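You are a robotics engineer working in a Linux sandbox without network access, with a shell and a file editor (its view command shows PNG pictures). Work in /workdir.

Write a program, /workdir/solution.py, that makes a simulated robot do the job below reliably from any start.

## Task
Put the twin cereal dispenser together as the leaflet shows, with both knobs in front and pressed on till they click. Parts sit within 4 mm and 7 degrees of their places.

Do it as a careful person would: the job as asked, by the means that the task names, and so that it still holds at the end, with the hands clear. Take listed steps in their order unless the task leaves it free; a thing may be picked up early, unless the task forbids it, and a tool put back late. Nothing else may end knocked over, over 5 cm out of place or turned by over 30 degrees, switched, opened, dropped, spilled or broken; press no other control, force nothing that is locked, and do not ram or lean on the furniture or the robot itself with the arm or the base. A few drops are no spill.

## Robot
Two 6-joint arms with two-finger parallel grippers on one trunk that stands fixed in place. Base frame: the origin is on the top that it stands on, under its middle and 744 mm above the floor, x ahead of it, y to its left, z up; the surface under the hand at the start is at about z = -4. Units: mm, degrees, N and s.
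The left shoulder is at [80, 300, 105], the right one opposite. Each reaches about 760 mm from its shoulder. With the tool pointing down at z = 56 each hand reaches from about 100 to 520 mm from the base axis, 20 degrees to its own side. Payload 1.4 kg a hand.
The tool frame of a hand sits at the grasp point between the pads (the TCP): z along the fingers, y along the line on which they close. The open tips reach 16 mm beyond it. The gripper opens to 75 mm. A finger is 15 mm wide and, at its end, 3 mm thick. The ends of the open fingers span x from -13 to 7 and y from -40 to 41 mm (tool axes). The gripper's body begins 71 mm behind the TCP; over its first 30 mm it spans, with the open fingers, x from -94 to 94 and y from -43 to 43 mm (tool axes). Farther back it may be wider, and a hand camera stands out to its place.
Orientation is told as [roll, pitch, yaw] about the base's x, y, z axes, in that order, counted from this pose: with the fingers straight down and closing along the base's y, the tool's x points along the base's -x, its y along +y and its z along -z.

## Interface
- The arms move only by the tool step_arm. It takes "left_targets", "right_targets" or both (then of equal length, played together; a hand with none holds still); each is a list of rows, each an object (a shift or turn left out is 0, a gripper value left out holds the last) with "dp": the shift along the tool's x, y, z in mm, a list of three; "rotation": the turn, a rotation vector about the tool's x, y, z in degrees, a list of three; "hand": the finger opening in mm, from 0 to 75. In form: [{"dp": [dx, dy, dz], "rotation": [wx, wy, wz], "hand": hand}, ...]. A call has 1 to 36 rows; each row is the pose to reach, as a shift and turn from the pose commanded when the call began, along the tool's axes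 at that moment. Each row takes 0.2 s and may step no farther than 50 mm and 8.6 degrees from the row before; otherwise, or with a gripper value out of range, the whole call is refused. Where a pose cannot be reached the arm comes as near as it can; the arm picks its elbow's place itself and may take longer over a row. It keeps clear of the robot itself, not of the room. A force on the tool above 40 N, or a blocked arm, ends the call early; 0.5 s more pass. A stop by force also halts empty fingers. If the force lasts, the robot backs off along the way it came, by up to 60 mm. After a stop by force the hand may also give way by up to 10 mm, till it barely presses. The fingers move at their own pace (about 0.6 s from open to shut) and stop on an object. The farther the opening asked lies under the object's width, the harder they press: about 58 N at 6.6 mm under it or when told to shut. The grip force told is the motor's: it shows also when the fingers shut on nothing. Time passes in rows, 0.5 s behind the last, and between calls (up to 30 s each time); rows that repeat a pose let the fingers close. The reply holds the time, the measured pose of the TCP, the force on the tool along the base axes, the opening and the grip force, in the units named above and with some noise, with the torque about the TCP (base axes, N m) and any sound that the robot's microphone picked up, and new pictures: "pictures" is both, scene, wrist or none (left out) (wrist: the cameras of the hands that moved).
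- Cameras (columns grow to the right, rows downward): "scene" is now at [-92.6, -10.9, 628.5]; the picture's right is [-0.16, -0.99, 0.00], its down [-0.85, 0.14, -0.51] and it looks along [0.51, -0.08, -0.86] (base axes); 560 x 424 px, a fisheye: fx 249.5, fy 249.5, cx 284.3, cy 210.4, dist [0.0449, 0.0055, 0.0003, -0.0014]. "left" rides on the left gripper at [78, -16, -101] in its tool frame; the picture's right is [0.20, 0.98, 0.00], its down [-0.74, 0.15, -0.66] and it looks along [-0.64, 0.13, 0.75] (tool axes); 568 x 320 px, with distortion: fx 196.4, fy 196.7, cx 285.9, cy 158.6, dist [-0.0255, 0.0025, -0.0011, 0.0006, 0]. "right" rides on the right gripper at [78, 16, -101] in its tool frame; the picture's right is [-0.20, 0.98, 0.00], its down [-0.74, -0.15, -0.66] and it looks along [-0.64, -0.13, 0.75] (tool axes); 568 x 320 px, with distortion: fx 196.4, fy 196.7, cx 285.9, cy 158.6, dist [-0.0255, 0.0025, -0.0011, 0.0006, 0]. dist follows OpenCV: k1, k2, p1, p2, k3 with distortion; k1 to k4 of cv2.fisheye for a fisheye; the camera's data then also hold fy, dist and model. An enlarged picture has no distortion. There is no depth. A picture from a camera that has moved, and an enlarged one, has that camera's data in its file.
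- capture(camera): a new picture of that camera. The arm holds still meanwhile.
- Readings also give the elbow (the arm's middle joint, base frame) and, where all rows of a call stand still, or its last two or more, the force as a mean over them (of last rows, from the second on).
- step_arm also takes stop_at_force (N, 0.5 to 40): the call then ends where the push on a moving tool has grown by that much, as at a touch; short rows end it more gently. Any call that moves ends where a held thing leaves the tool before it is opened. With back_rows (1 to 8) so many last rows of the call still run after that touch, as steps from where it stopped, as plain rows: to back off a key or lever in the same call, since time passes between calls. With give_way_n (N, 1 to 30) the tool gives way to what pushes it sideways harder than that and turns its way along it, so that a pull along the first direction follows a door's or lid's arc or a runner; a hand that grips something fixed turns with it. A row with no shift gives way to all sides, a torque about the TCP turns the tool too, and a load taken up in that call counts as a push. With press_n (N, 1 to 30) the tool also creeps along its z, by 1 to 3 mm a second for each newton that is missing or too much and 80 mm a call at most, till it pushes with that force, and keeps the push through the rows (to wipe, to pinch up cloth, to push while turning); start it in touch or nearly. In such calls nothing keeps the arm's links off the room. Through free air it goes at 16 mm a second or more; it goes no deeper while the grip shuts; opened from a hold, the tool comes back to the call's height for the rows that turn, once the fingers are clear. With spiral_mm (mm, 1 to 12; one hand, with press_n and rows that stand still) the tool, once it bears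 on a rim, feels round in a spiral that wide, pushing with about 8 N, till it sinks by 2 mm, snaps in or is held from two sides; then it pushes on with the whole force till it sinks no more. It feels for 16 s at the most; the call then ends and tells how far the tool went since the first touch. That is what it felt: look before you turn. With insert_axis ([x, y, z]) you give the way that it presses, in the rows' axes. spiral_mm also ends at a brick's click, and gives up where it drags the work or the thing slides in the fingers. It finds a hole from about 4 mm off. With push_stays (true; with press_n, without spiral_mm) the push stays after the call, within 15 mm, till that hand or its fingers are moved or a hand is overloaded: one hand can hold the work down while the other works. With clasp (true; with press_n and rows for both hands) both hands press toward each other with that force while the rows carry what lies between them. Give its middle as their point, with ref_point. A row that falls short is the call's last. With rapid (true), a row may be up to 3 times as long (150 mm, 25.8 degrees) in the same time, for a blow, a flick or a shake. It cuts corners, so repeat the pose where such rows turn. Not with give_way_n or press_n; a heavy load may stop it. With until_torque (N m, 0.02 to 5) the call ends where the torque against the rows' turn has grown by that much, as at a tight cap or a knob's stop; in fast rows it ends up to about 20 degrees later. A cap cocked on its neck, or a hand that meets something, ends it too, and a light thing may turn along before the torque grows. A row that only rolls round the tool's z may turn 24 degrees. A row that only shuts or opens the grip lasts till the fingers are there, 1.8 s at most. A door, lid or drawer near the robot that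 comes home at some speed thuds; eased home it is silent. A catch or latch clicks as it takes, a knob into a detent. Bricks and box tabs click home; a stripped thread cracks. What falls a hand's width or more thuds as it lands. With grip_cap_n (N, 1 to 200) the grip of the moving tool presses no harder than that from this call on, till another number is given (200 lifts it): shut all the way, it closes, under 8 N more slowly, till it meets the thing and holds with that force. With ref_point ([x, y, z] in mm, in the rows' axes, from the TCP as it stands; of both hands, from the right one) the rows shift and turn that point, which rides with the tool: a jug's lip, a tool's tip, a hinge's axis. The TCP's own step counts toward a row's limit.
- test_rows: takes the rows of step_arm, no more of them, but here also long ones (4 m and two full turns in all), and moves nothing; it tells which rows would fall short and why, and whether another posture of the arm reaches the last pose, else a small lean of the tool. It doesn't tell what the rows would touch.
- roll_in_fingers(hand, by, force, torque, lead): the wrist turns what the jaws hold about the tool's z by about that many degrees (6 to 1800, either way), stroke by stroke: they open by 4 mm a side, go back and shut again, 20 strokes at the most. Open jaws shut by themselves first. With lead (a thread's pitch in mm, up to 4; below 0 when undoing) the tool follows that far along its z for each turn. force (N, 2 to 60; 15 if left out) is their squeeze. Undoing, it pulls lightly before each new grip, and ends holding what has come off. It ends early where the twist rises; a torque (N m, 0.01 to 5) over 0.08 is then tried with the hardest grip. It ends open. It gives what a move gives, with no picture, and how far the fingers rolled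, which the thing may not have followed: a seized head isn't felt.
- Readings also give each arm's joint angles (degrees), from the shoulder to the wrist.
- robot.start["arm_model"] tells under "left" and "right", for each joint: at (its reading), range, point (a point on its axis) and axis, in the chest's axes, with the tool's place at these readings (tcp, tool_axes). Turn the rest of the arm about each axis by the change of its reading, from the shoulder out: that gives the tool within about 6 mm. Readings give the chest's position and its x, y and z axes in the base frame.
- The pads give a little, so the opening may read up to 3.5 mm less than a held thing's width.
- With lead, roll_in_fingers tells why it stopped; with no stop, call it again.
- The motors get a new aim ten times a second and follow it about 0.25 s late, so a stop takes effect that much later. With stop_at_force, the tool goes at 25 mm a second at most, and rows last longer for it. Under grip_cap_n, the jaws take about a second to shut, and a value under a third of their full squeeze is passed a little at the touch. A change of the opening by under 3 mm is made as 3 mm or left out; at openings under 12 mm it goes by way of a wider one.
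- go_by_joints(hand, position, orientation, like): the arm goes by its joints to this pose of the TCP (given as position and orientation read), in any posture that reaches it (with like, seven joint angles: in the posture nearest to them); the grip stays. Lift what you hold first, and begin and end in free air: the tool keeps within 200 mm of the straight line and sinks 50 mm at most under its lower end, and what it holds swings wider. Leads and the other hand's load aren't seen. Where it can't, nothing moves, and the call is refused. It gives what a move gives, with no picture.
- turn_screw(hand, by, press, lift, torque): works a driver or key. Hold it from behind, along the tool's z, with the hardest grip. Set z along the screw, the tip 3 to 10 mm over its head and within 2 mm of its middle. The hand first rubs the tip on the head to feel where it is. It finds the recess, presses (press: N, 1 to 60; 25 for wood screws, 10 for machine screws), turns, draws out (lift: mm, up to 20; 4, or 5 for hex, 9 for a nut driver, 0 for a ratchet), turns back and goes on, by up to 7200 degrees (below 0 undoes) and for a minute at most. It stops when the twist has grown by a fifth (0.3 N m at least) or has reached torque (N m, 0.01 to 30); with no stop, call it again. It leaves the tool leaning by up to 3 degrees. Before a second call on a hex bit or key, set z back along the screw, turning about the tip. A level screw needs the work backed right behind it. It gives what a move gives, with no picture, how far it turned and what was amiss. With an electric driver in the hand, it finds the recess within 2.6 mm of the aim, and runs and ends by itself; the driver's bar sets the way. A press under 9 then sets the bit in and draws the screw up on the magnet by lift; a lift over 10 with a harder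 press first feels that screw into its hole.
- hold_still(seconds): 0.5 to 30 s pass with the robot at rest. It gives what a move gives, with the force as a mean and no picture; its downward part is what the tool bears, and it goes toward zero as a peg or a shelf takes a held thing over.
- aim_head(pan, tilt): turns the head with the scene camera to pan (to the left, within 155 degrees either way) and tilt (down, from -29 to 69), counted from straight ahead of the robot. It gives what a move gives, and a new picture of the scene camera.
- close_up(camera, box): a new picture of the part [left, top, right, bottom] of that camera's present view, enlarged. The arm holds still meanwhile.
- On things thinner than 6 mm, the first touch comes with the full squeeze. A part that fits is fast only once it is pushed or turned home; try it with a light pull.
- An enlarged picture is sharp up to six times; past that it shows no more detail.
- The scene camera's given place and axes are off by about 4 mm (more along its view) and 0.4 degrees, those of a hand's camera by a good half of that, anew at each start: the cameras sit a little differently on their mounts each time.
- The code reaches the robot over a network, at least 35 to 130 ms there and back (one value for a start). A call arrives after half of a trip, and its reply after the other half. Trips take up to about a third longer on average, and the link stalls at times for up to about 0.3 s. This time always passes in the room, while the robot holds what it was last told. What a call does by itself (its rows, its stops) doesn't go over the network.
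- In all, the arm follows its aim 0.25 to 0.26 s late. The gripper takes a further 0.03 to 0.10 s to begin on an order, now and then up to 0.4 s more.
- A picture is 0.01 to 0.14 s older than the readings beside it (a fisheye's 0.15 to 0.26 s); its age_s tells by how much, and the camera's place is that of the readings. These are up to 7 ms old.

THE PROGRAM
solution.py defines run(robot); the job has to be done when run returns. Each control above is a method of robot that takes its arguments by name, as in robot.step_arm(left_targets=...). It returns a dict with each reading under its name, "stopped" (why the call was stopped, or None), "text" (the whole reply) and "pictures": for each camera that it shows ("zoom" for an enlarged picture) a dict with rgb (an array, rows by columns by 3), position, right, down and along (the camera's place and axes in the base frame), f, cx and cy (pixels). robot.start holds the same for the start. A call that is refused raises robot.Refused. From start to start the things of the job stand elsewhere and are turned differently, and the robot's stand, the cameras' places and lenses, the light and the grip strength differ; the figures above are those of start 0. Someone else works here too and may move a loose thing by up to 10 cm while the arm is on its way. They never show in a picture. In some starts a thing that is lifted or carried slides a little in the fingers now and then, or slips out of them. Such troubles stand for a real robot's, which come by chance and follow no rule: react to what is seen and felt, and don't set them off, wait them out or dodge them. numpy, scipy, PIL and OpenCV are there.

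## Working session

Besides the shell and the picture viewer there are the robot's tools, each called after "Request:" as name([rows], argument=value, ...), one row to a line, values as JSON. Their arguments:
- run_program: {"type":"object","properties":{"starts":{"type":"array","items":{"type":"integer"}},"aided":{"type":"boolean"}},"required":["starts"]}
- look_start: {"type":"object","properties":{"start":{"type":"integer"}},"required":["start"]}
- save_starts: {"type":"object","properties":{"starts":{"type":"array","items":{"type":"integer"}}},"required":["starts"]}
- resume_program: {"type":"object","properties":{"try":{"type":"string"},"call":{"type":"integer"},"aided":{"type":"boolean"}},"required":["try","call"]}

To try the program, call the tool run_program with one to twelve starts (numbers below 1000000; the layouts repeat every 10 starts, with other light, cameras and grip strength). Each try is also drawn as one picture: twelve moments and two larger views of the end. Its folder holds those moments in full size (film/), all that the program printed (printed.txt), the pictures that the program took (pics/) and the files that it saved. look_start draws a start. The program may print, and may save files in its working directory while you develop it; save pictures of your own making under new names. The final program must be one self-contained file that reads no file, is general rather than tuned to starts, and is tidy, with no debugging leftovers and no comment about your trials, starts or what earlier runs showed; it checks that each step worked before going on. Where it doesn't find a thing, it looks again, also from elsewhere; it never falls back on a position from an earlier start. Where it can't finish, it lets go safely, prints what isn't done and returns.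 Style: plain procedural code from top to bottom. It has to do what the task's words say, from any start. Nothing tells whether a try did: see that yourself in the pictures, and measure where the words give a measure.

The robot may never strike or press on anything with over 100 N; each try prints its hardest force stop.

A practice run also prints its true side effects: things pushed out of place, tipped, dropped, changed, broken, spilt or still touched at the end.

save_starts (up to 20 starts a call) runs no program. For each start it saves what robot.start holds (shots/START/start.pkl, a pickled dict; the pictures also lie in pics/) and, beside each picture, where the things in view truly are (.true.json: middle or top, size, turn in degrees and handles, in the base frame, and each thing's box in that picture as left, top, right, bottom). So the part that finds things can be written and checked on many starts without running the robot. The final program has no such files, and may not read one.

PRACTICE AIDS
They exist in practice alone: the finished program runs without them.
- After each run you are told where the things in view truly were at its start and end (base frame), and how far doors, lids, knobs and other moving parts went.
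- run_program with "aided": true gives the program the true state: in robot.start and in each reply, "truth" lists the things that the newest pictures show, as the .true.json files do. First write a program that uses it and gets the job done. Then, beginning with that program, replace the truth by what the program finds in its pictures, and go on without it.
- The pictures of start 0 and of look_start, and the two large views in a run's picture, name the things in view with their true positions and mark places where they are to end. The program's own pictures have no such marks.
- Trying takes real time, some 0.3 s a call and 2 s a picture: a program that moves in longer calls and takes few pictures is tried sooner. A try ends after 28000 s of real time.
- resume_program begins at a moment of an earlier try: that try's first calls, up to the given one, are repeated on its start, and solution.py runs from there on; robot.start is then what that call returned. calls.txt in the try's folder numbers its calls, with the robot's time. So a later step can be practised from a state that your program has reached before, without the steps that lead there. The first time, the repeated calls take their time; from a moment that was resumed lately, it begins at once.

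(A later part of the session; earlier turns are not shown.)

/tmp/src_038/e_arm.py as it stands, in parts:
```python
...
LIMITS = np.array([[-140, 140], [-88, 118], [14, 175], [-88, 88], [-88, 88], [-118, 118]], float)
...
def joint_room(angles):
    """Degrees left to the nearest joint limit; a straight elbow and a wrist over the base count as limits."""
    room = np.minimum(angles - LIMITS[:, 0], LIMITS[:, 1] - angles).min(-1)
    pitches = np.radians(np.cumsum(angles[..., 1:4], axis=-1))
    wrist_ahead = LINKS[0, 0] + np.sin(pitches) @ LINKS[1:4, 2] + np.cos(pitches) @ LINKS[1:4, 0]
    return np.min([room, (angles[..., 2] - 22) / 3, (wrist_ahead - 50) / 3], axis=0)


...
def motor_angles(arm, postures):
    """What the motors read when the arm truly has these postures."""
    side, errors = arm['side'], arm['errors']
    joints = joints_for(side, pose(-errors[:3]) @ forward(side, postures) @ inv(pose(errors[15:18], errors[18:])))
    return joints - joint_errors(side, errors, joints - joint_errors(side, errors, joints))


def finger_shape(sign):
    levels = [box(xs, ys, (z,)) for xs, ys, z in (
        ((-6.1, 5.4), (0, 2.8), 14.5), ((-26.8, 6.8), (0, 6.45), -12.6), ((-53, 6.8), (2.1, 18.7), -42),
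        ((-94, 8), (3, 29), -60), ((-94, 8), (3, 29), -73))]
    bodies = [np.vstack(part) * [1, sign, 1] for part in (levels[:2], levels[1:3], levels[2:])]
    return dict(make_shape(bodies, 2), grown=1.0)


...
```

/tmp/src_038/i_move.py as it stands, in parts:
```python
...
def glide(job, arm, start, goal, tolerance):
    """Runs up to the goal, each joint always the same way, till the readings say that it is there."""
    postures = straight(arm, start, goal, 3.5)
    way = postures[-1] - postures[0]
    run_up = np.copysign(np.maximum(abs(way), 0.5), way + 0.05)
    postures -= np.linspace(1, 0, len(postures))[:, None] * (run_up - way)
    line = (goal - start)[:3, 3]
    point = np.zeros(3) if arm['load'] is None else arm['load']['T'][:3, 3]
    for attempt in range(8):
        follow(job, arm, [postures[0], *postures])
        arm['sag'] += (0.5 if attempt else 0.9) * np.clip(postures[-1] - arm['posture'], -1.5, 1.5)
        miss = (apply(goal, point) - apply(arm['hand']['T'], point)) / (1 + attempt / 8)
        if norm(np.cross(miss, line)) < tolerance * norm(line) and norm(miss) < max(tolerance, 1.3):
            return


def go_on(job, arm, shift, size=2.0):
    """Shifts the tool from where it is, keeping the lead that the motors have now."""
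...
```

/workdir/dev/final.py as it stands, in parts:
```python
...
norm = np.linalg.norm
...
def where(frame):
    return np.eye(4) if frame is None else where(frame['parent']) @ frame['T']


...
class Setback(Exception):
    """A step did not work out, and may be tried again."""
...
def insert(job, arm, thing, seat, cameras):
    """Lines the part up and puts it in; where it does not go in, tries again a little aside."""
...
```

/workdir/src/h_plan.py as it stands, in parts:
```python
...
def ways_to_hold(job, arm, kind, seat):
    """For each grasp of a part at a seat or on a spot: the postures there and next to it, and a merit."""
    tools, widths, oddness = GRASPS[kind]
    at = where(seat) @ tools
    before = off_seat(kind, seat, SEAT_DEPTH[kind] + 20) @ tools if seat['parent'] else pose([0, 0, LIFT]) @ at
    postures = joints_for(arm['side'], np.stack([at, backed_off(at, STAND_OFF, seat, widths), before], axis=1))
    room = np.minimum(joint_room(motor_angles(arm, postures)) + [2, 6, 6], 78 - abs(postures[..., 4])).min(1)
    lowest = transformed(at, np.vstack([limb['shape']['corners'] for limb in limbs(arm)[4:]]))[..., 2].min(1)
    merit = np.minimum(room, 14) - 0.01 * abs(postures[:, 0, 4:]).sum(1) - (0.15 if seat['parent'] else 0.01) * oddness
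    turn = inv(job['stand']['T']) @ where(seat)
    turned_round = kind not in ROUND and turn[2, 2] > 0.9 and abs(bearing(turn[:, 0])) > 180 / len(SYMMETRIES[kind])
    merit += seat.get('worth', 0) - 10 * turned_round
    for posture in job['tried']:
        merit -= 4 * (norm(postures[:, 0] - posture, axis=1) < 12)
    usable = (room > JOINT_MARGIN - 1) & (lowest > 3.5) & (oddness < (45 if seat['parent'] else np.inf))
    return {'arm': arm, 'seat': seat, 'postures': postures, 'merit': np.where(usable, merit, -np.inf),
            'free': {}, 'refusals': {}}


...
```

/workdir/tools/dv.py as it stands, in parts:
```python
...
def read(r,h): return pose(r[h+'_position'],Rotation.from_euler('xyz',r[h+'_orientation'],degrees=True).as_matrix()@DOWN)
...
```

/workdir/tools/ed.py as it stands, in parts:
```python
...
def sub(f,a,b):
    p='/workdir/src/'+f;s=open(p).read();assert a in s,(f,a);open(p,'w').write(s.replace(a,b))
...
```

```bash
cd /workdir && cat > /tmp/e.py <<'E'
import sys;sys.path.insert(0,'tools')
from ed import *
sub('e_arm.py','''def finger_shape(sign):''','''def motor_room(arm, postures):
    """Degrees that the motors have left at these postures; none where these stand for a pose beyond reach."""
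    return np.where(postures[..., 2] > LIMITS[2, 0], joint_room(motor_angles(arm, postures)), -np.inf)


def finger_shape(sign):''')
sub('h_plan.py','joint_room(motor_angles(arm, postures))','motor_room(arm, postures)')
sub('i_move.py','joint_room(motor_angles(arm, postures))','motor_room(arm, postures)')
sub('i_move.py','''and norm(miss) < max(tolerance, 1.3):
            return
''','''and norm(miss) < max(tolerance, 1.3):
            return
    if norm(miss) > 8:
        raise Setback(f"the {arm['side']} hand does not get to its goal")
''')
E
python3 /tmp/e.py && python3 tools/final.py && cp dev/final.py solution.py && awk 'length>120{print FILENAME": "FNR}' solution.py; wc -l solution.py; python3 -m pyflakes solution.py 2>&1 | head; grep -n 'note(\|checkpoint\|vs_truth\|DEV\|truth\|open(' solution.py
cat > /tmp/unused.py <<'E'
import ast,re,collections
s=open('/workdir/solution.py').read();t=ast.parse(s)
names=collections.Counter(n.id for n in ast.walk(t) if isinstance(n,ast.Name) and isinstance(n.ctx,ast.Load))
for n in t.body:
    if isinstance(n,(ast.FunctionDef,ast.ClassDef)) and not names[n.name]: print('unused',n.name)
    if isinstance(n,ast.Assign):
        for x in ast.walk(n.targets[0]):
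            if isinstance(x,ast.Name) and not names[x.id]: print('unused',x.id)
    if isinstance(n,ast.FunctionDef):
        loads={x.id for x in ast.walk(n) if isinstance(x,ast.Name) and isinstance(x.ctx,ast.Load)}
        for a in n.args.args:
            if a.arg not in loads: print('unused arg',n.name,a.arg)
        for x in ast.walk(n):
            if isinstance(x,ast.Name) and isinstance(x.ctx,ast.Store) and x.id not in loads and x.id!='_': print('unused local',n.name,x.id)
E
python3 /tmp/unused.py; sed -n 1,215p solution.py
```

```text
1813 solution.py
python3.13: No module named pyflakes
"""Assembles the twin cereal dispenser: chutes, wheels, knobs, hoppers, lids.

Parts are found and measured by fitting their shapes to the edges in the pictures. Each
part is picked up, lined up before its seat by sight, put in, and checked once it is let go.

Units are mm, degrees and N. A pose is a 4 x 4 matrix. Every part has x pointing
from the dispenser's front to its back and z up. A frame is a pose, relative to a
parent frame if it has one, with a shape. A posture is an arm's six true joint angles.
"""
import itertools
import re

import cv2
import numpy as np
from scipy.spatial import ConvexHull
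from scipy.spatial.transform import Rotation

# ---------------------------------------------------------------- geometry

DOWN = np.diag([-1.0, 1.0, -1.0])
norm = np.linalg.norm


def rot(vector):
    return cv2.Rodrigues(np.radians(np.asarray(vector, float)))[0]


def rotvec(matrix):
    return Rotation.from_matrix(matrix[:3, :3]).as_rotvec(degrees=True)


def pose(position=(0, 0, 0), turn=(0, 0, 0)):
    result = np.eye(4)
    result[:3, :3] = turn if np.ndim(turn) == 2 else rot(turn)
    result[:3, 3] = position
    return result


def inv(T):
    return pose(-T[:3, :3].T @ T[:3, 3], T[:3, :3].T)


def apply(T, points):
    return np.asarray(points, float) @ T[:3, :3].T + T[:3, 3]


def offset(A, B):
    """Shift and turn that lead from A to B, in A's axes."""
    D = inv(A) @ B
    return np.r_[D[:3, 3], rotvec(D)]


def moved(T, change):
    return T @ pose(change[:3], change[3:])


def tool_pose(position, heading=0.0, lean=0.0):
    """Fingers down, then leaned to point towards the heading."""
    return pose(position, rot([0, 0, heading]) @ rot([0, -lean, 0]) @ DOWN)


def bearing(vector):
    return np.degrees(np.arctan2(vector[1], vector[0]))


# ---------------------------------------------------------------- shapes

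def box(xs, ys, zs):
    return np.array(list(itertools.product(xs, ys, zs)), float)


def ring(radius, level, count=24):
    """A circle about z."""
    a = np.arange(count) * 2 * np.pi / count
    return np.c_[radius * np.cos(a), radius * np.sin(a), np.full(count, level)]


def rounded_square(half, corner, level):
    arc = ring(corner, level, 16)[:5] + [half - corner, half - corner, 0]
    return np.vstack(around(arc, 4))


def around(points, count, axis=(0, 0, 1)):
    return [points @ rot(np.multiply(axis, 360 * k / count)).T for k in range(count)]


def along_x(*rings):
    return np.vstack(rings)[:, [2, 0, 1]]


def depth_in(solids, points):
    """How deep the points lie in a union of convex solids; below zero outside."""
    return np.max([-(points @ s[:, :3].T + s[:, 3]).max(-1) for s in solids], axis=0)


def surface_points(bodies, spacing):
    """Points spread over the faces of convex bodies."""
    points = []
    for corners in bodies:
        for triangle in corners[ConvexHull(corners).simplices]:
            n = int(np.ceil(1.5 * norm(triangle - np.roll(triangle, 1, 0), axis=1).max() / spacing))
            points += [np.array([i, j, n - i - j]) @ triangle / n for i in range(n + 1) for j in range(n + 1 - i)]
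    points = np.vstack(list(bodies) + points)
    return points[np.unique((points / spacing).round(), axis=0, return_index=True)[1]]


def edge_samples(a, b, n1, n2, spacing):
    """Rows of point, tangent and the two faces' normals along an edge."""
    length = norm(b - a)
    count = max(1, round(length / spacing)) if length > 1.5 else 0
    return [np.r_[a + (k + 0.5) / count * (b - a), (b - a) / length, n1, n2] for k in range(count)]


def make_shape(bodies, spacing, clear=(), loops=()):
    """Convex bodies as planes, with samples along the edges of their union and along loops."""
    solids, samples = [], []
    for corners in bodies:
        hull = ConvexHull(corners)
        solids.append(np.unique(hull.equations.round(5), axis=0))
        for (face, k), other in np.ndenumerate(hull.neighbors):
            n1, n2 = hull.equations[[face, other], :3]
            if other > face and n1 @ n2 < 0.9995:
                samples += edge_samples(*corners[np.delete(hull.simplices[face], k)], n1, n2, spacing)
    point, tangent, n1, n2 = np.split(np.array(samples), 4, axis=1)
    circle = ring(0.25, 0, 24) @ rot([0, 0, 7])
    probes = point + circle[:, :1, None] * n1 + circle[:, 1:2, None] * np.cross(tangent, n1)
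    filled = (depth_in(solids, probes) > 0).sum(0)
    shared = np.sum([depth_in([s], point) > -0.05 for s in solids], axis=0) > 1
    samples = list(itertools.compress(samples, ~shared | (filled < 11)))
    for loop in loops:
        for a, b in zip(loop, np.roll(loop, 1, 0)):
            samples += edge_samples(a, b, (0, 0, 1), (0, 0, -1), spacing)
    point, tangent, n1, n2 = np.split(np.array(samples), 4, axis=1)
    return {'point': point, 'tangent': tangent, 'n1': n1, 'n2': n2, 'solids': solids, 'bodies': bodies,
            'spacing': spacing, 'corners': np.vstack(bodies), 'surface': surface_points(bodies, 4 + 2 * spacing),
            'opaque': [k for k in range(len(bodies)) if k not in clear]}


# ---------------------------------------------------------------- the parts

ROUND = ('wheel', 'knob')
SHELVES = (12.0, 113.0)
HOLES = ((-8.0, 64.5), (-8.0, -64.5))


def stand_bodies():
    (x, y), half, plate = HOLES[0], 24.4, (106, 113)
    bars = [box((x - half, x + half), ys, plate) for ys in ((-126, -y - half), (half - y, y - half), (y + half, 126))]
    return bars + [box((-50.6, x - half), (-126, 126), plate), box((x + half, 75), (-126, 126), plate),
                   box((63, 75), (-124.3, 124.3), (12, 106)), box((-80, 80), (-135, 135), (0, 12))]


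def chute_bodies():
    outline = ((5.7, 18.5), (25.9, 18.5), (25.9, 62), (9, 62), (5.7, 55))
    cheek = np.array([[x, y, z] for x in (25.6, 29) for y, z in outline])
    half = [box((-29, 29), (25.9, 29), (18.5, 62)), box((25.6, 29), (-5.7, 5.7), (18.5, 40.2)),
            cheek, cheek * [1, -1, 1]]
    return [body for one in half for body in around(one, 2)] + around(box((-22.9, 20), (20, 22.9), (0, 18.5)), 4)


def wheel_bodies():
    shaft = along_x(ring(3.6, -51.3), ring(5.05, -49.8), ring(5.05, 32.65))
    return around(box((-23.3, 23.3), (3, 22.8), (-1.4, 1.4)), 6, (1, 0, 0)) + [shaft]


def knob_bodies():
    angles = np.radians([-30, -10, 0, 10, 30])
    lobe = [[x, r * np.cos(a), r * np.sin(a)] for x, radius in ((-12, 17.2), (-10, 19.2), (12, 19.2))
            for a, r in zip(angles, radius - 1.85 * (1 - np.cos(6 * angles)))]
    return around(np.array(lobe + [[-12, -4, 0], [12, -4, 0]]), 6, (1, 0, 0))


def hopper_shape():
    """Clear walls, through which the throat and the coloured band at the top show."""
    funnel = np.vstack([rounded_square(55.3, 5.4, 149.8), rounded_square(55, 5.3, 49.6), rounded_square(32.4, 2, 12.3)])
    collar = np.vstack([rounded_square(32.4, 2, 0), rounded_square(32.4, 2, 12.3)])
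    band = around(box((53, 54), (-50, 50), (141.5, 149.3)), 4)
    loops = [rounded_square(55.3, 5.4, 140.9), rounded_square(25.9, 5.4, 8.6)]
    return make_shape([funnel, collar] + band, 4, (0, 1), loops)


def lid_bodies():
    return [np.vstack([rounded_square(56, 6.8, 7), rounded_square(56, 6.8, 10), rounded_square(54, 4.8, 12)]),
            np.vstack([rounded_square(50, 4, 0), rounded_square(50, 4, 7)]),
            np.vstack([ring(12.8, 12), ring(12.8, 31), ring(10.8, 33)])]


def resting_poses(kind, tilts):
    """The part upright and tilted in these ways, on the table and with its middle over the origin."""
    surfaces = [(SHAPES[kind]['surface'] @ rot(tilt).T, tilt) for tilt in [(0, 0, 0)] + tilts]
    return [pose([*-surface.mean(0)[:2], -surface[:, 2].min()], tilt) for surface, tilt in surfaces]


def turns(count, axis):
    return np.array([pose(turn=np.multiply(axis, 360 * k / count)) for k in range(count)])


SHAPES = {'stand': make_shape(stand_bodies(), 6), 'chute': make_shape(chute_bodies(), 3),
          'wheel': make_shape(wheel_bodies(), 3), 'hopper': hopper_shape(), 'lid': make_shape(lid_bodies(), 4),
          'knob': make_shape(knob_bodies(), 2, (), [along_x(ring(5.6, 12, 16))] * 2)}
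TUMBLES = {'chute': [(0, 90, 0), (90, 0, 0), (180, 0, 0)], 'knob': [(0, 90, 0), (0, -90, 0)],
           'hopper': [(0, 90, 0), (180, 0, 0)]}
RESTS = {kind: resting_poses(kind, TUMBLES.get(kind, [])) for kind in SHAPES}
LEANING_HOPPER = resting_poses('hopper', [(0, tilt, 0) for tilt in (33, 48, 63, 77)])[1:]
SYMMETRIES = {'stand': turns(1, (0, 0, 1)), 'chute': turns(2, (0, 0, 1)), 'wheel': turns(6, (1, 0, 0)),
              'knob': turns(6, (1, 0, 0)), 'hopper': turns(4, (0, 0, 1)), 'lid': turns(4, (0, 0, 1))}


# ---------------------------------------------------------------- fitting shapes to pictures

def make_frame(T, parent=None, shape=None):
    return {'T': T, 'parent': parent, 'shape': shape}


def lineage(frame):
```

```bash
cd /workdir && cp solution.py /tmp/solution_045.py && rm -rf /tmp/src_045 && cp -r src /tmp/src_045 && grep -c motor_room solution.py && df -h /workdir | tail -1
```

```text
3
/dev/vda        252G   21G   61G  25% /
```

Request:
run_program(starts=[800,801,802,803,804,805,806,807,808,809])

```text
start 800: the program ran to its end; ended at 1000 s after 683 calls; force stops 0; side effects: none; picture: runs/045_start800/film.png
truly, at the start (base frame, mm): dispenser stand middle [381.0, 75.0, 49.0], turned -99.0 degrees; dispenser chute middle [241.0, 307.0, 23.0], turned -138.0 degrees; paddle wheel middle [259.0, 401.0, 13.0], turned -76.0 degrees; cereal hopper middle [442.0, 312.0, 67.0], turned -94.0 degrees; hopper lid middle [459.0, 490.0, 9.0], turned -101.0 degrees; dispenser chute middle [140.0, 16.0, 23.0], turned -61.0 degrees; paddle wheel middle [222.0, -106.0, 13.0], turned -116.0 degrees; cereal hopper middle [389.0, -148.0, 67.0], turned -110.0 degrees; hopper lid middle [394.0, -343.0, 9.0], turned -85.0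 degrees; dispenser knob middle [306.0, 492.0, 9.0], turned -114.0 degrees; dispenser knob middle [233.0, -220.0, 9.0], turned -130.0 degrees; oatmeal box middle [639.0, -340.0, 77.0], turned -102.0 degrees; oatmeal box middle [609.0, -487.0, 77.0], turned -102.0 degrees; cereal dispenser leaflet middle [694.0, 391.0, 125.0], turned -100.0 degrees
truly, at the end (base frame, mm): dispenser stand middle [382.0, 75.0, 49.0], turned -99.0 degrees; dispenser chute middle [384.0, 140.0, 118.0], turned -99.0 degrees; paddle wheel middle [378.0, 140.0, 132.0], turned -99.0 degrees; cereal hopper middle [384.0, 140.0, 216.0], turned -99.0 degrees; hopper lid middle [384.0, 141.0, 301.0], turned -99.0 degrees; dispenser chute middle [364.0, 13.0, 118.0], turned -99.0 degrees; paddle wheel middle [358.0, 15.0, 132.0], turned -100.0 degrees; cereal hopper middle [364.0, 14.0, 216.0], turned -100.0 degrees; hopper lid middle [364.0, 15.0, 301.0], turned -100.0 degrees; dispenser knob middle [338.0, 146.0, 132.0], turned -99.0 degrees; dispenser knob middle [319.0, 22.0, 132.0], turned -100.0 degrees

start 801: the program ran to its end; ended at 1062 s after 727 calls; force stops 0; side effects: none; picture: runs/045_start801/film.png
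truly, at the start (base frame, mm): dispenser stand middle [370.0, 101.0, 47.0], turned -86.0 degrees; dispenser chute middle [172.0, 202.0, 21.0], turned -105.0 degrees; paddle wheel middle [248.0, 323.0, 11.0], turned -106.0 degrees; cereal hopper middle [398.0, 322.0, 65.0], turned -88.0 degrees; hopper lid middle [380.0, 520.0, 7.0], turned -95.0 degrees; dispenser chute middle [226.0, -50.0, 21.0], turned -79.0 degrees; paddle wheel middle [269.0, -184.0, 11.0], turned -116.0 degrees; cereal hopper middle [451.0, -122.0, 65.0], turned -84.0 degrees; hopper lid middle [517.0, -274.0, 7.0], turned -57.0 degrees; dispenser knob middle [128.0, 442.0, 7.0], turned -88.0 degrees; dispenser knob middle [393.0, -330.0, 7.0], turned -89.0 degrees; cereal dispenser leaflet middle [634.0, 403.0, 123.0], turned -87.0 degrees; oatmeal box middle [733.0, -233.0, 75.0], turned -88.0 degrees; oatmeal box middle [739.0, -383.0, 75.0], turned -88.0 degrees
truly, at the end (base frame, mm): dispenser stand middle [370.0, 101.0, 47.0], turned -86.0 degrees; dispenser chute middle [358.0, 164.0, 116.0], turned -88.0 degrees; paddle wheel middle [352.0, 165.0, 130.0], turned -89.0 degrees; cereal hopper middle [359.0, 165.0, 214.0], turned -88.0 degrees; hopper lid middle [359.0, 165.0, 299.0], turned -88.0 degrees; dispenser chute middle [367.0, 36.0, 116.0], turned -86.0 degrees; paddle wheel middle [361.0, 36.0, 130.0], turned -86.0 degrees; cereal hopper middle [367.0, 37.0, 214.0], turned -86.0 degrees; hopper lid middle [367.0, 37.0, 299.0], turned -86.0 degrees; dispenser knob middle [312.0, 164.0, 130.0], turned -89.0 degrees; dispenser knob middle [321.0, 33.0, 130.0], turned -86.0 degrees

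start 802: the program ran to its end; ended at 1131 s after 888 calls; force stops 0; side effects: none; picture: runs/045_start802/film.png
truly, at the start (base frame, mm): dispenser stand middle [383.0, 61.0, 52.0], turned -96.0 degrees; dispenser chute middle [233.0, 219.0, 26.0], turned -79.0 degrees; paddle wheel middle [359.0, 329.0, 16.0], turned -69.0 degrees; cereal hopper middle [528.0, 256.0, 70.0], turned -116.0 degrees; hopper lid middle [548.0, 442.0, 12.0], turned -130.0 degrees; dispenser chute middle [189.0, -77.0, 26.0], turned -110.0 degrees; paddle wheel middle [154.0, -149.0, 16.0], turned -103.0 degrees; cereal hopper middle [363.0, -174.0, 70.0], turned -116.0 degrees; hopper lid middle [314.0, -322.0, 12.0], turned -101.0 degrees; dispenser knob middle [350.0, 422.0, 12.0], turned -102.0 degrees; dispenser knob middle [114.0, -204.0, 12.0], turned -94.0 degrees; oatmeal box middle [637.0, -375.0, 80.0], turned -105.0 degrees; oatmeal box middle [598.0, -520.0, 80.0], turned -105.0 degrees; cereal dispenser leaflet middle [741.0, 307.0, 128.0], turned -102.0 degrees
truly, at the end (base frame, mm): dispenser stand middle [383.0, 61.0, 52.0], turned -96.0 degrees; dispenser chute middle [383.0, 126.0, 121.0], turned -96.0 degrees; paddle wheel middle [377.0, 126.0, 135.0], turned -96.0 degrees; cereal hopper middle [383.0, 126.0, 219.0], turned -96.0 degrees; hopper lid middle [383.0, 126.0, 304.0], turned -96.0 degrees; dispenser chute middle [369.0, -2.0, 121.0], turned -96.0 degrees; paddle wheel middle [363.0, 0.0, 135.0], turned -96.0 degrees; cereal hopper middle [370.0, -1.0, 219.0], turned -96.0 degrees; hopper lid middle [369.0, -1.0, 304.0], turned -96.0 degrees; dispenser knob middle [337.0, 130.0, 135.0], turned -96.0 degrees;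 dispenser knob middle [323.0, 4.0, 135.0], turned -96.0 degrees
Trying again: a knob is not where it was.

start 803: the program ran to its end; ended at 1063 s after 666 calls; force stops 0; side effects: none; picture: runs/045_start803/film.png
truly, at the start (base frame, mm): dispenser stand middle [412.0, 86.0, 51.0], turned -93.0 degrees; dispenser chute middle [219.0, 258.0, 26.0], turned -70.0 degrees; paddle wheel middle [206.0, 374.0, 16.0], turned -62.0 degrees; cereal hopper middle [429.0, 331.0, 70.0], turned -81.0 degrees; hopper lid middle [411.0, 514.0, 11.0], turned -100.0 degrees; dispenser chute middle [185.0, -42.0, 26.0], turned -92.0 degrees; paddle wheel middle [247.0, -131.0, 16.0], turned -61.0 degrees; cereal hopper middle [390.0, -141.0, 70.0], turned -97.0 degrees; hopper lid middle [440.0, -295.0, 11.0], turned -115.0 degrees; dispenser knob middle [315.0, 370.0, 11.0], turned -84.0 degrees; dispenser knob middle [319.0, -311.0, 11.0], turned -67.0 degrees; oatmeal box middle [704.0, -270.0, 80.0], turned -91.0 degrees; oatmeal box middle [702.0, -420.0, 80.0], turned -91.0 degrees; cereal dispenser leaflet middle [657.0, 467.0, 128.0], turned -94.0 degrees
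truly, at the end (base frame, mm): dispenser stand middle [412.0, 86.0, 51.0], turned -93.0 degrees; dispenser chute middle [407.0, 151.0, 121.0], turned -94.0 degrees; paddle wheel middle [400.0, 151.0, 135.0], turned -95.0 degrees; cereal hopper middle [408.0, 151.0, 219.0], turned -95.0 degrees; hopper lid middle [408.0, 151.0, 303.0], turned -95.0 degrees; dispenser chute middle [402.0, 24.0, 121.0], turned -93.0 degrees; paddle wheel middle [396.0, 24.0, 135.0], turned -93.0 degrees; cereal hopper middle [402.0, 24.0, 219.0], turned -93.0 degrees; hopper lid middle [402.0, 24.0, 303.0], turned -93.0 degrees; dispenser knob middle [361.0, 155.0, 135.0], turned -95.0 degrees; dispenser knob middle [356.0, 26.0, 135.0], turned -93.0 degrees

start 804: the simulator could not run this start; take another

start 805: the program ran to its end; ended at 1167 s after 997 calls; force stops 0; side effects: none; picture: runs/045_start805/film.png
truly, at the start (base frame, mm): dispenser stand middle [399.0, 96.0, 49.0], turned -77.0 degrees; dispenser chute middle [170.0, 224.0, 23.0], turned -108.0 degrees; paddle wheel middle [203.0, 334.0, 13.0], turned -88.0 degrees; cereal hopper middle [389.0, 320.0, 67.0], turned -76.0 degrees; hopper lid middle [359.0, 466.0, 9.0], turned -59.0 degrees; dispenser chute middle [246.0, -1.0, 23.0], turned -104.0 degrees; paddle wheel middle [243.0, -167.0, 13.0], turned -64.0 degrees; cereal hopper middle [450.0, -134.0, 67.0], turned -77.0 degrees; hopper lid middle [529.0, -263.0, 9.0], turned -74.0 degrees; dispenser knob middle [182.0, 461.0, 9.0], turned -92.0 degrees; dispenser knob middle [265.0, -244.0, 9.0], turned -79.0 degrees; cereal dispenser leaflet middle [580.0, 472.0, 125.0], turned -77.0 degrees; oatmeal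 box middle [763.0, -218.0, 77.0], turned -81.0 degrees; oatmeal box middle [787.0, -366.0, 77.0], turned -81.0 degrees
truly, at the end (base frame, mm): dispenser stand middle [399.0, 96.0, 49.0], turned -77.0 degrees; dispenser chute middle [377.0, 157.0, 118.0], turned -77.0 degrees; paddle wheel middle [371.0, 156.0, 132.0], turned -77.0 degrees; cereal hopper middle [378.0, 157.0, 216.0], turned -77.0 degrees; hopper lid middle [377.0, 158.0, 301.0], turned -77.0 degrees; dispenser chute middle [407.0, 33.0, 118.0], turned -76.0 degrees; paddle wheel middle [400.0, 32.0, 132.0], turned -76.0 degrees; cereal hopper middle [407.0, 33.0, 216.0], turned -77.0 degrees; hopper lid middle [407.0, 33.0, 301.0], turned -77.0 degrees; dispenser knob middle [332.0, 148.0, 132.0], turned -77.0 degrees; dispenser knob middle [361.0, 23.0, 132.0], turned -76.0 degrees

start 806: the program ran to its end; ended at 909 s after 658 calls; force stops 0; side effects: none; picture: runs/045_start806/film.png
truly, at the start (base frame, mm): dispenser stand middle [410.0, 60.0, 47.0], turned -103.0 degrees; dispenser chute middle [289.0, 212.0, 21.0], turned -133.0 degrees; paddle wheel middle [229.0, 370.0, 11.0], turned -110.0 degrees; cereal hopper middle [465.0, 280.0, 65.0], turned -95.0 degrees; hopper lid middle [524.0, 464.0, 7.0], turned -108.0 degrees; dispenser chute middle [186.0, -85.0, 21.0], turned -55.0 degrees; paddle wheel middle [281.0, -162.0, 11.0], turned -124.0 degrees; cereal hopper middle [430.0, -169.0, 65.0], turned -110.0 degrees; hopper lid middle [339.0, -338.0, 7.0], turned -78.0 degrees; dispenser knob middle [381.0, 493.0, 7.0], turned -105.0 degrees; dispenser knob middle [173.0, -264.0, 7.0], turned -98.0 degrees; oatmeal box middle [668.0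, -346.0, 75.0], turned -101.0 degrees; oatmeal box middle [639.0, -493.0, 75.0], turned -101.0 degrees; cereal dispenser leaflet middle [700.0, 330.0, 123.0], turned -103.0 degrees
truly, at the end (base frame, mm): dispenser stand middle [410.0, 60.0, 47.0], turned -103.0 degrees; dispenser chute middle [418.0, 125.0, 116.0], turned -103.0 degrees; paddle wheel middle [412.0, 126.0, 130.0], turned -103.0 degrees; cereal hopper middle [418.0, 125.0, 214.0], turned -103.0 degrees; hopper lid middle [418.0, 125.0, 299.0], turned -103.0 degrees; dispenser chute middle [388.0, 0.0, 116.0], turned -103.0 degrees; paddle wheel middle [382.0, 1.0, 130.0], turned -103.0 degrees; cereal hopper middle [388.0, 0.0, 214.0], turned -104.0 degrees; hopper lid middle [388.0, 1.0, 299.0], turned -104.0 degrees; dispenser knob middle [373.0, 135.0, 130.0], turned -103.0 degrees; dispenser knob middle [343.0, 10.0, 130.0], turned -103.0 degrees

start 807: the program ran to its end; ended at 961 s after 649 calls; force stops 0; side effects: none; picture: runs/045_start807/film.png
truly, at the start (base frame, mm): dispenser stand middle [382.0, 61.0, 50.0], turned -104.0 degrees; dispenser chute middle [201.0, 240.0, 24.0], turned -132.0 degrees; paddle wheel middle [318.0, 347.0, 14.0], turned -98.0 degrees; cereal hopper middle [446.0, 271.0, 68.0], turned -103.0 degrees; hopper lid middle [475.0, 455.0, 10.0], turned -111.0 degrees; dispenser chute middle [230.0, -123.0, 24.0], turned -50.0 degrees; paddle wheel middle [211.0, -215.0, 14.0], turned -84.0 degrees; cereal hopper middle [430.0, -174.0, 68.0], turned -109.0 degrees; hopper lid middle [394.0, -357.0, 10.0], turned -122.0 degrees; dispenser knob middle [368.0, 426.0, 10.0], turned -92.0 degrees; dispenser knob middle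 [224.0, -306.0, 10.0], turned -125.0 degrees; oatmeal box middle [666.0, -344.0, 78.0], turned -99.0 degrees; oatmeal box middle [643.0, -492.0, 78.0], turned -99.0 degrees
truly, at the end (base frame, mm): dispenser stand middle [382.0, 61.0, 50.0], turned -104.0 degrees; dispenser chute middle [391.0, 126.0, 119.0], turned -104.0 degrees; paddle wheel middle [385.0, 127.0, 133.0], turned -104.0 degrees; cereal hopper middle [392.0, 126.0, 217.0], turned -104.0 degrees; hopper lid middle [392.0, 126.0, 302.0], turned -104.0 degrees; dispenser chute middle [360.0, 2.0, 119.0], turned -104.0 degrees; paddle wheel middle [354.0, 3.0, 133.0], turned -104.0 degrees; cereal hopper middle [360.0, 1.0, 217.0], turned -104.0 degrees; hopper lid middle [359.0, 2.0, 302.0], turned -104.0 degrees; dispenser knob middle [346.0, 137.0, 133.0], turned -104.0 degrees; dispenser knob middle [315.0, 13.0, 133.0], turned -104.0 degrees

start 808: the program ran to its end; ended at 1014 s after 793 calls; force stops 0; side effects: none; picture: runs/045_start808/film.png
truly, at the start (base frame, mm): dispenser stand middle [380.0, 36.0, 53.0], turned -100.0 degrees; dispenser chute middle [357.0, 251.0, 28.0], turned -123.0 degrees; paddle wheel middle [225.0, 333.0, 17.0], turned -94.0 degrees; cereal hopper middle [497.0, 258.0, 72.0], turned -111.0 degrees; hopper lid middle [533.0, 425.0, 13.0], turned -94.0 degrees; dispenser chute middle [323.0, -166.0, 28.0], turned -121.0 degrees; paddle wheel middle [138.0, -113.0, 17.0], turned -115.0 degrees; cereal hopper middle [463.0, -211.0, 72.0], turned -108.0 degrees; hopper lid middle [286.0, -360.0, 13.0], turned -132.0 degrees; dispenser knob middle [425.0, 466.0, 13.0], turned -68.0 degrees; dispenser knob middle [233.0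, -224.0, 13.0], turned -77.0 degrees; oatmeal box middle [623.0, -393.0, 82.0], turned -105.0 degrees; oatmeal box middle [584.0, -538.0, 82.0], turned -105.0 degrees
truly, at the end (base frame, mm): dispenser stand middle [380.0, 36.0, 53.0], turned -100.0 degrees; dispenser chute middle [384.0, 101.0, 123.0], turned -101.0 degrees; paddle wheel middle [378.0, 102.0, 136.0], turned -101.0 degrees; cereal hopper middle [384.0, 100.0, 221.0], turned -101.0 degrees; hopper lid middle [384.0, 101.0, 305.0], turned -101.0 degrees; dispenser chute middle [361.0, -25.0, 123.0], turned -100.0 degrees; paddle wheel middle [355.0, -24.0, 136.0], turned -101.0 degrees; cereal hopper middle [362.0, -26.0, 221.0], turned -100.0 degrees; hopper lid middle [361.0, -26.0, 305.0], turned -100.0 degrees; dispenser knob middle [338.0, 110.0, 136.0], turned -101.0 degrees; dispenser knob middle [316.0, -17.0, 136.0], turned -101.0 degrees

start 809: the program ran to its end; ended at 1007 s after 904 calls; force stops 0; side effects: none; picture: runs/045_start809/film.png
truly, at the start (base frame, mm): dispenser stand middle [391.0, 188.0, 50.0], turned -86.0 degrees; dispenser chute middle [161.0, 310.0, 24.0], turned -84.0 degrees; paddle wheel middle [223.0, 415.0, 14.0], turned -69.0 degrees; cereal hopper middle [377.0, 408.0, 68.0], turned -78.0 degrees; hopper lid middle [364.0, 608.0, 10.0], turned -128.0 degrees; dispenser chute middle [127.0, 39.0, 24.0], turned -61.0 degrees; paddle wheel middle [192.0, -97.0, 14.0], turned -89.0 degrees; cereal hopper middle [387.0, -34.0, 68.0], turned -85.0 degrees; hopper lid middle [365.0, -169.0, 10.0], turned -91.0 degrees; dispenser knob middle [188.0, 527.0, 10.0], turned -56.0 degrees; dispenser knob middle [266.0, -185.0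, 10.0], turned -67.0 degrees; oatmeal box middle [694.0, -302.0, 78.0], turned -87.0 degrees; oatmeal box middle [685.0, -152.0, 78.0], turned -87.0 degrees; cereal dispenser leaflet middle [589.0, 461.0, 126.0], turned -81.0 degrees
truly, at the end (base frame, mm): dispenser stand middle [391.0, 188.0, 50.0], turned -86.0 degrees; dispenser chute middle [379.0, 252.0, 119.0], turned -86.0 degrees; paddle wheel middle [373.0, 251.0, 133.0], turned -87.0 degrees; cereal hopper middle [380.0, 251.0, 217.0], turned -86.0 degrees; hopper lid middle [380.0, 252.0, 302.0], turned -86.0 degrees; dispenser chute middle [388.0, 124.0, 119.0], turned -86.0 degrees; paddle wheel middle [382.0, 124.0, 133.0], turned -86.0 degrees; cereal hopper middle [388.0, 124.0, 217.0], turned -86.0 degrees; hopper lid middle [388.0, 125.0, 302.0], turned -86.0 degrees; dispenser knob middle [333.0, 249.0, 133.0], turned -87.0 degrees; dispenser knob middle [342.0, 121.0, 133.0], turned -86.0 degrees
```

```bash
cd /workdir && ls runs/045_start801 | head; cat > tools/chk.py <<'E'
import numpy as np,sys
# rows: start; stand; chute wheel hopper lid (left); chute wheel hopper lid (right); knob knob -- each x y z turn
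NOM=dict(chute=(-8,69),wheel=(-14.3,83),hopper=(-8,167),lid=(-8,252),knob=(-54,83))
K='chute wheel hopper lid chute wheel hopper lid knob knob'.split()
for l in sys.stdin:
    v=np.array(l.split(),float);s=v[1:5];P=v[5:].reshape(-1,4);a=np.radians(s[3]+90);R=np.array([[np.cos(a),np.sin(a)],[-np.sin(a),np.cos(a)]])
    e=[]
    for k,p in zip(K,P):
        x,y=R@(p[:2]-s[:2]);e.append((np.linalg.norm([x-NOM[k][0],abs(y)-64,p[2]-s[2]-NOM[k][1]]),k))
    print(int(v[0]),'worst %.1f mm (%s)'%max(e),'worst turn %d deg'%abs((P[:,3]-s[3]+45)%90-45).max())
E
python3 tools/chk.py <<'E'
800 382 75 49 -99 384 140 118 -99 378 140 132 -99 384 140 216 -99 384 141 301 -99 364 13 118 -99 358 15 132 -100 364 14 216 -100 364 15 301 -100 338 146 132 -99 319 22 132 -100
801 370 101 47 -86 358 164 116 -88 352 165 130 -89 359 165 214 -88 359 165 299 -88 367 36 116 -86 361 36 130 -86 367 37 214 -86 367 37 299 -86 312 164 130 -89 321 33 130 -86
802 383 61 52 -96 383 126 121 -96 377 126 135 -96 383 126 219 -96 383 126 304 -96 369 -2 121 -96 363 0 135 -96 370 -1 219 -96 369 -1 304 -96 337 130 135 -96 323 4 135 -96
803 412 86 51 -93 407 151 121 -94 400 151 135 -95 408 151 219 -95 408 151 303 -95 402 24 121 -93 396 24 135 -93 402 24 219 -93 402 24 303 -93 361 155 135 -95 356 26 135 -93
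805 399 96 49 -77 377 157 118 -77 371 156 132 -77 378 157 216 -77 377 158 301 -77 407 33 118 -76 400 32 132 -76 407 33 216 -77 407 33 301 -77 332 148 132 -77 361 23 132 -76
806 410 60 47 -103 418 125 116 -103 412 126 130 -103 418 125 214 -103 418 125 299 -103 388 0 116 -103 382 1 130 -103 388 0 214 -104 388 1 299 -104 373 135 130 -103 343 10 130 -103
807 382 61 50 -104 391 126 119 -104 385 127 133 -104 392 126 217 -104 392 126 302 -104 360 2 119 -104 354 3 133 -104 360 1 217 -104 359 2 302 -104 346 137 133 -104 315 13 133 -104
808 380 36 53 -100 384 101 123 -101 378 102 136 -101 384 100 221 -101 384 101 305 -101 361 -25 123 -100 355 -24 136 -101 362 -26 221 -100 361 -26 305 -100 338 110 136 -101 316 -17 136 -101
809 391 188 50 -86 379 252 119 -86 373 251 133 -87 380 251 217 -86 380 252 302 -86 388 124 119 -86 382 124 133 -86 388 124 217 -86 388 125 302 -86 333 249 133 -87 342 121 133 -86
E
```

```text
calls.txt
film
film.png
pics
printed.txt
solution.py
800 worst 2.0 mm (lid) worst turn 1 deg
801 worst 2.9 mm (knob) worst turn 3 deg
802 worst 1.8 mm (hopper) worst turn 0 deg
803 worst 2.5 mm (knob) worst turn 2 deg
805 worst 1.8 mm (lid) worst turn 1 deg
806 worst 1.6 mm (lid) worst turn 1 deg
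807 worst 2.5 mm (lid) worst turn 0 deg
808 worst 1.6 mm (knob) worst turn 1 deg
809 worst 1.6 mm (lid) worst turn 1 deg
```

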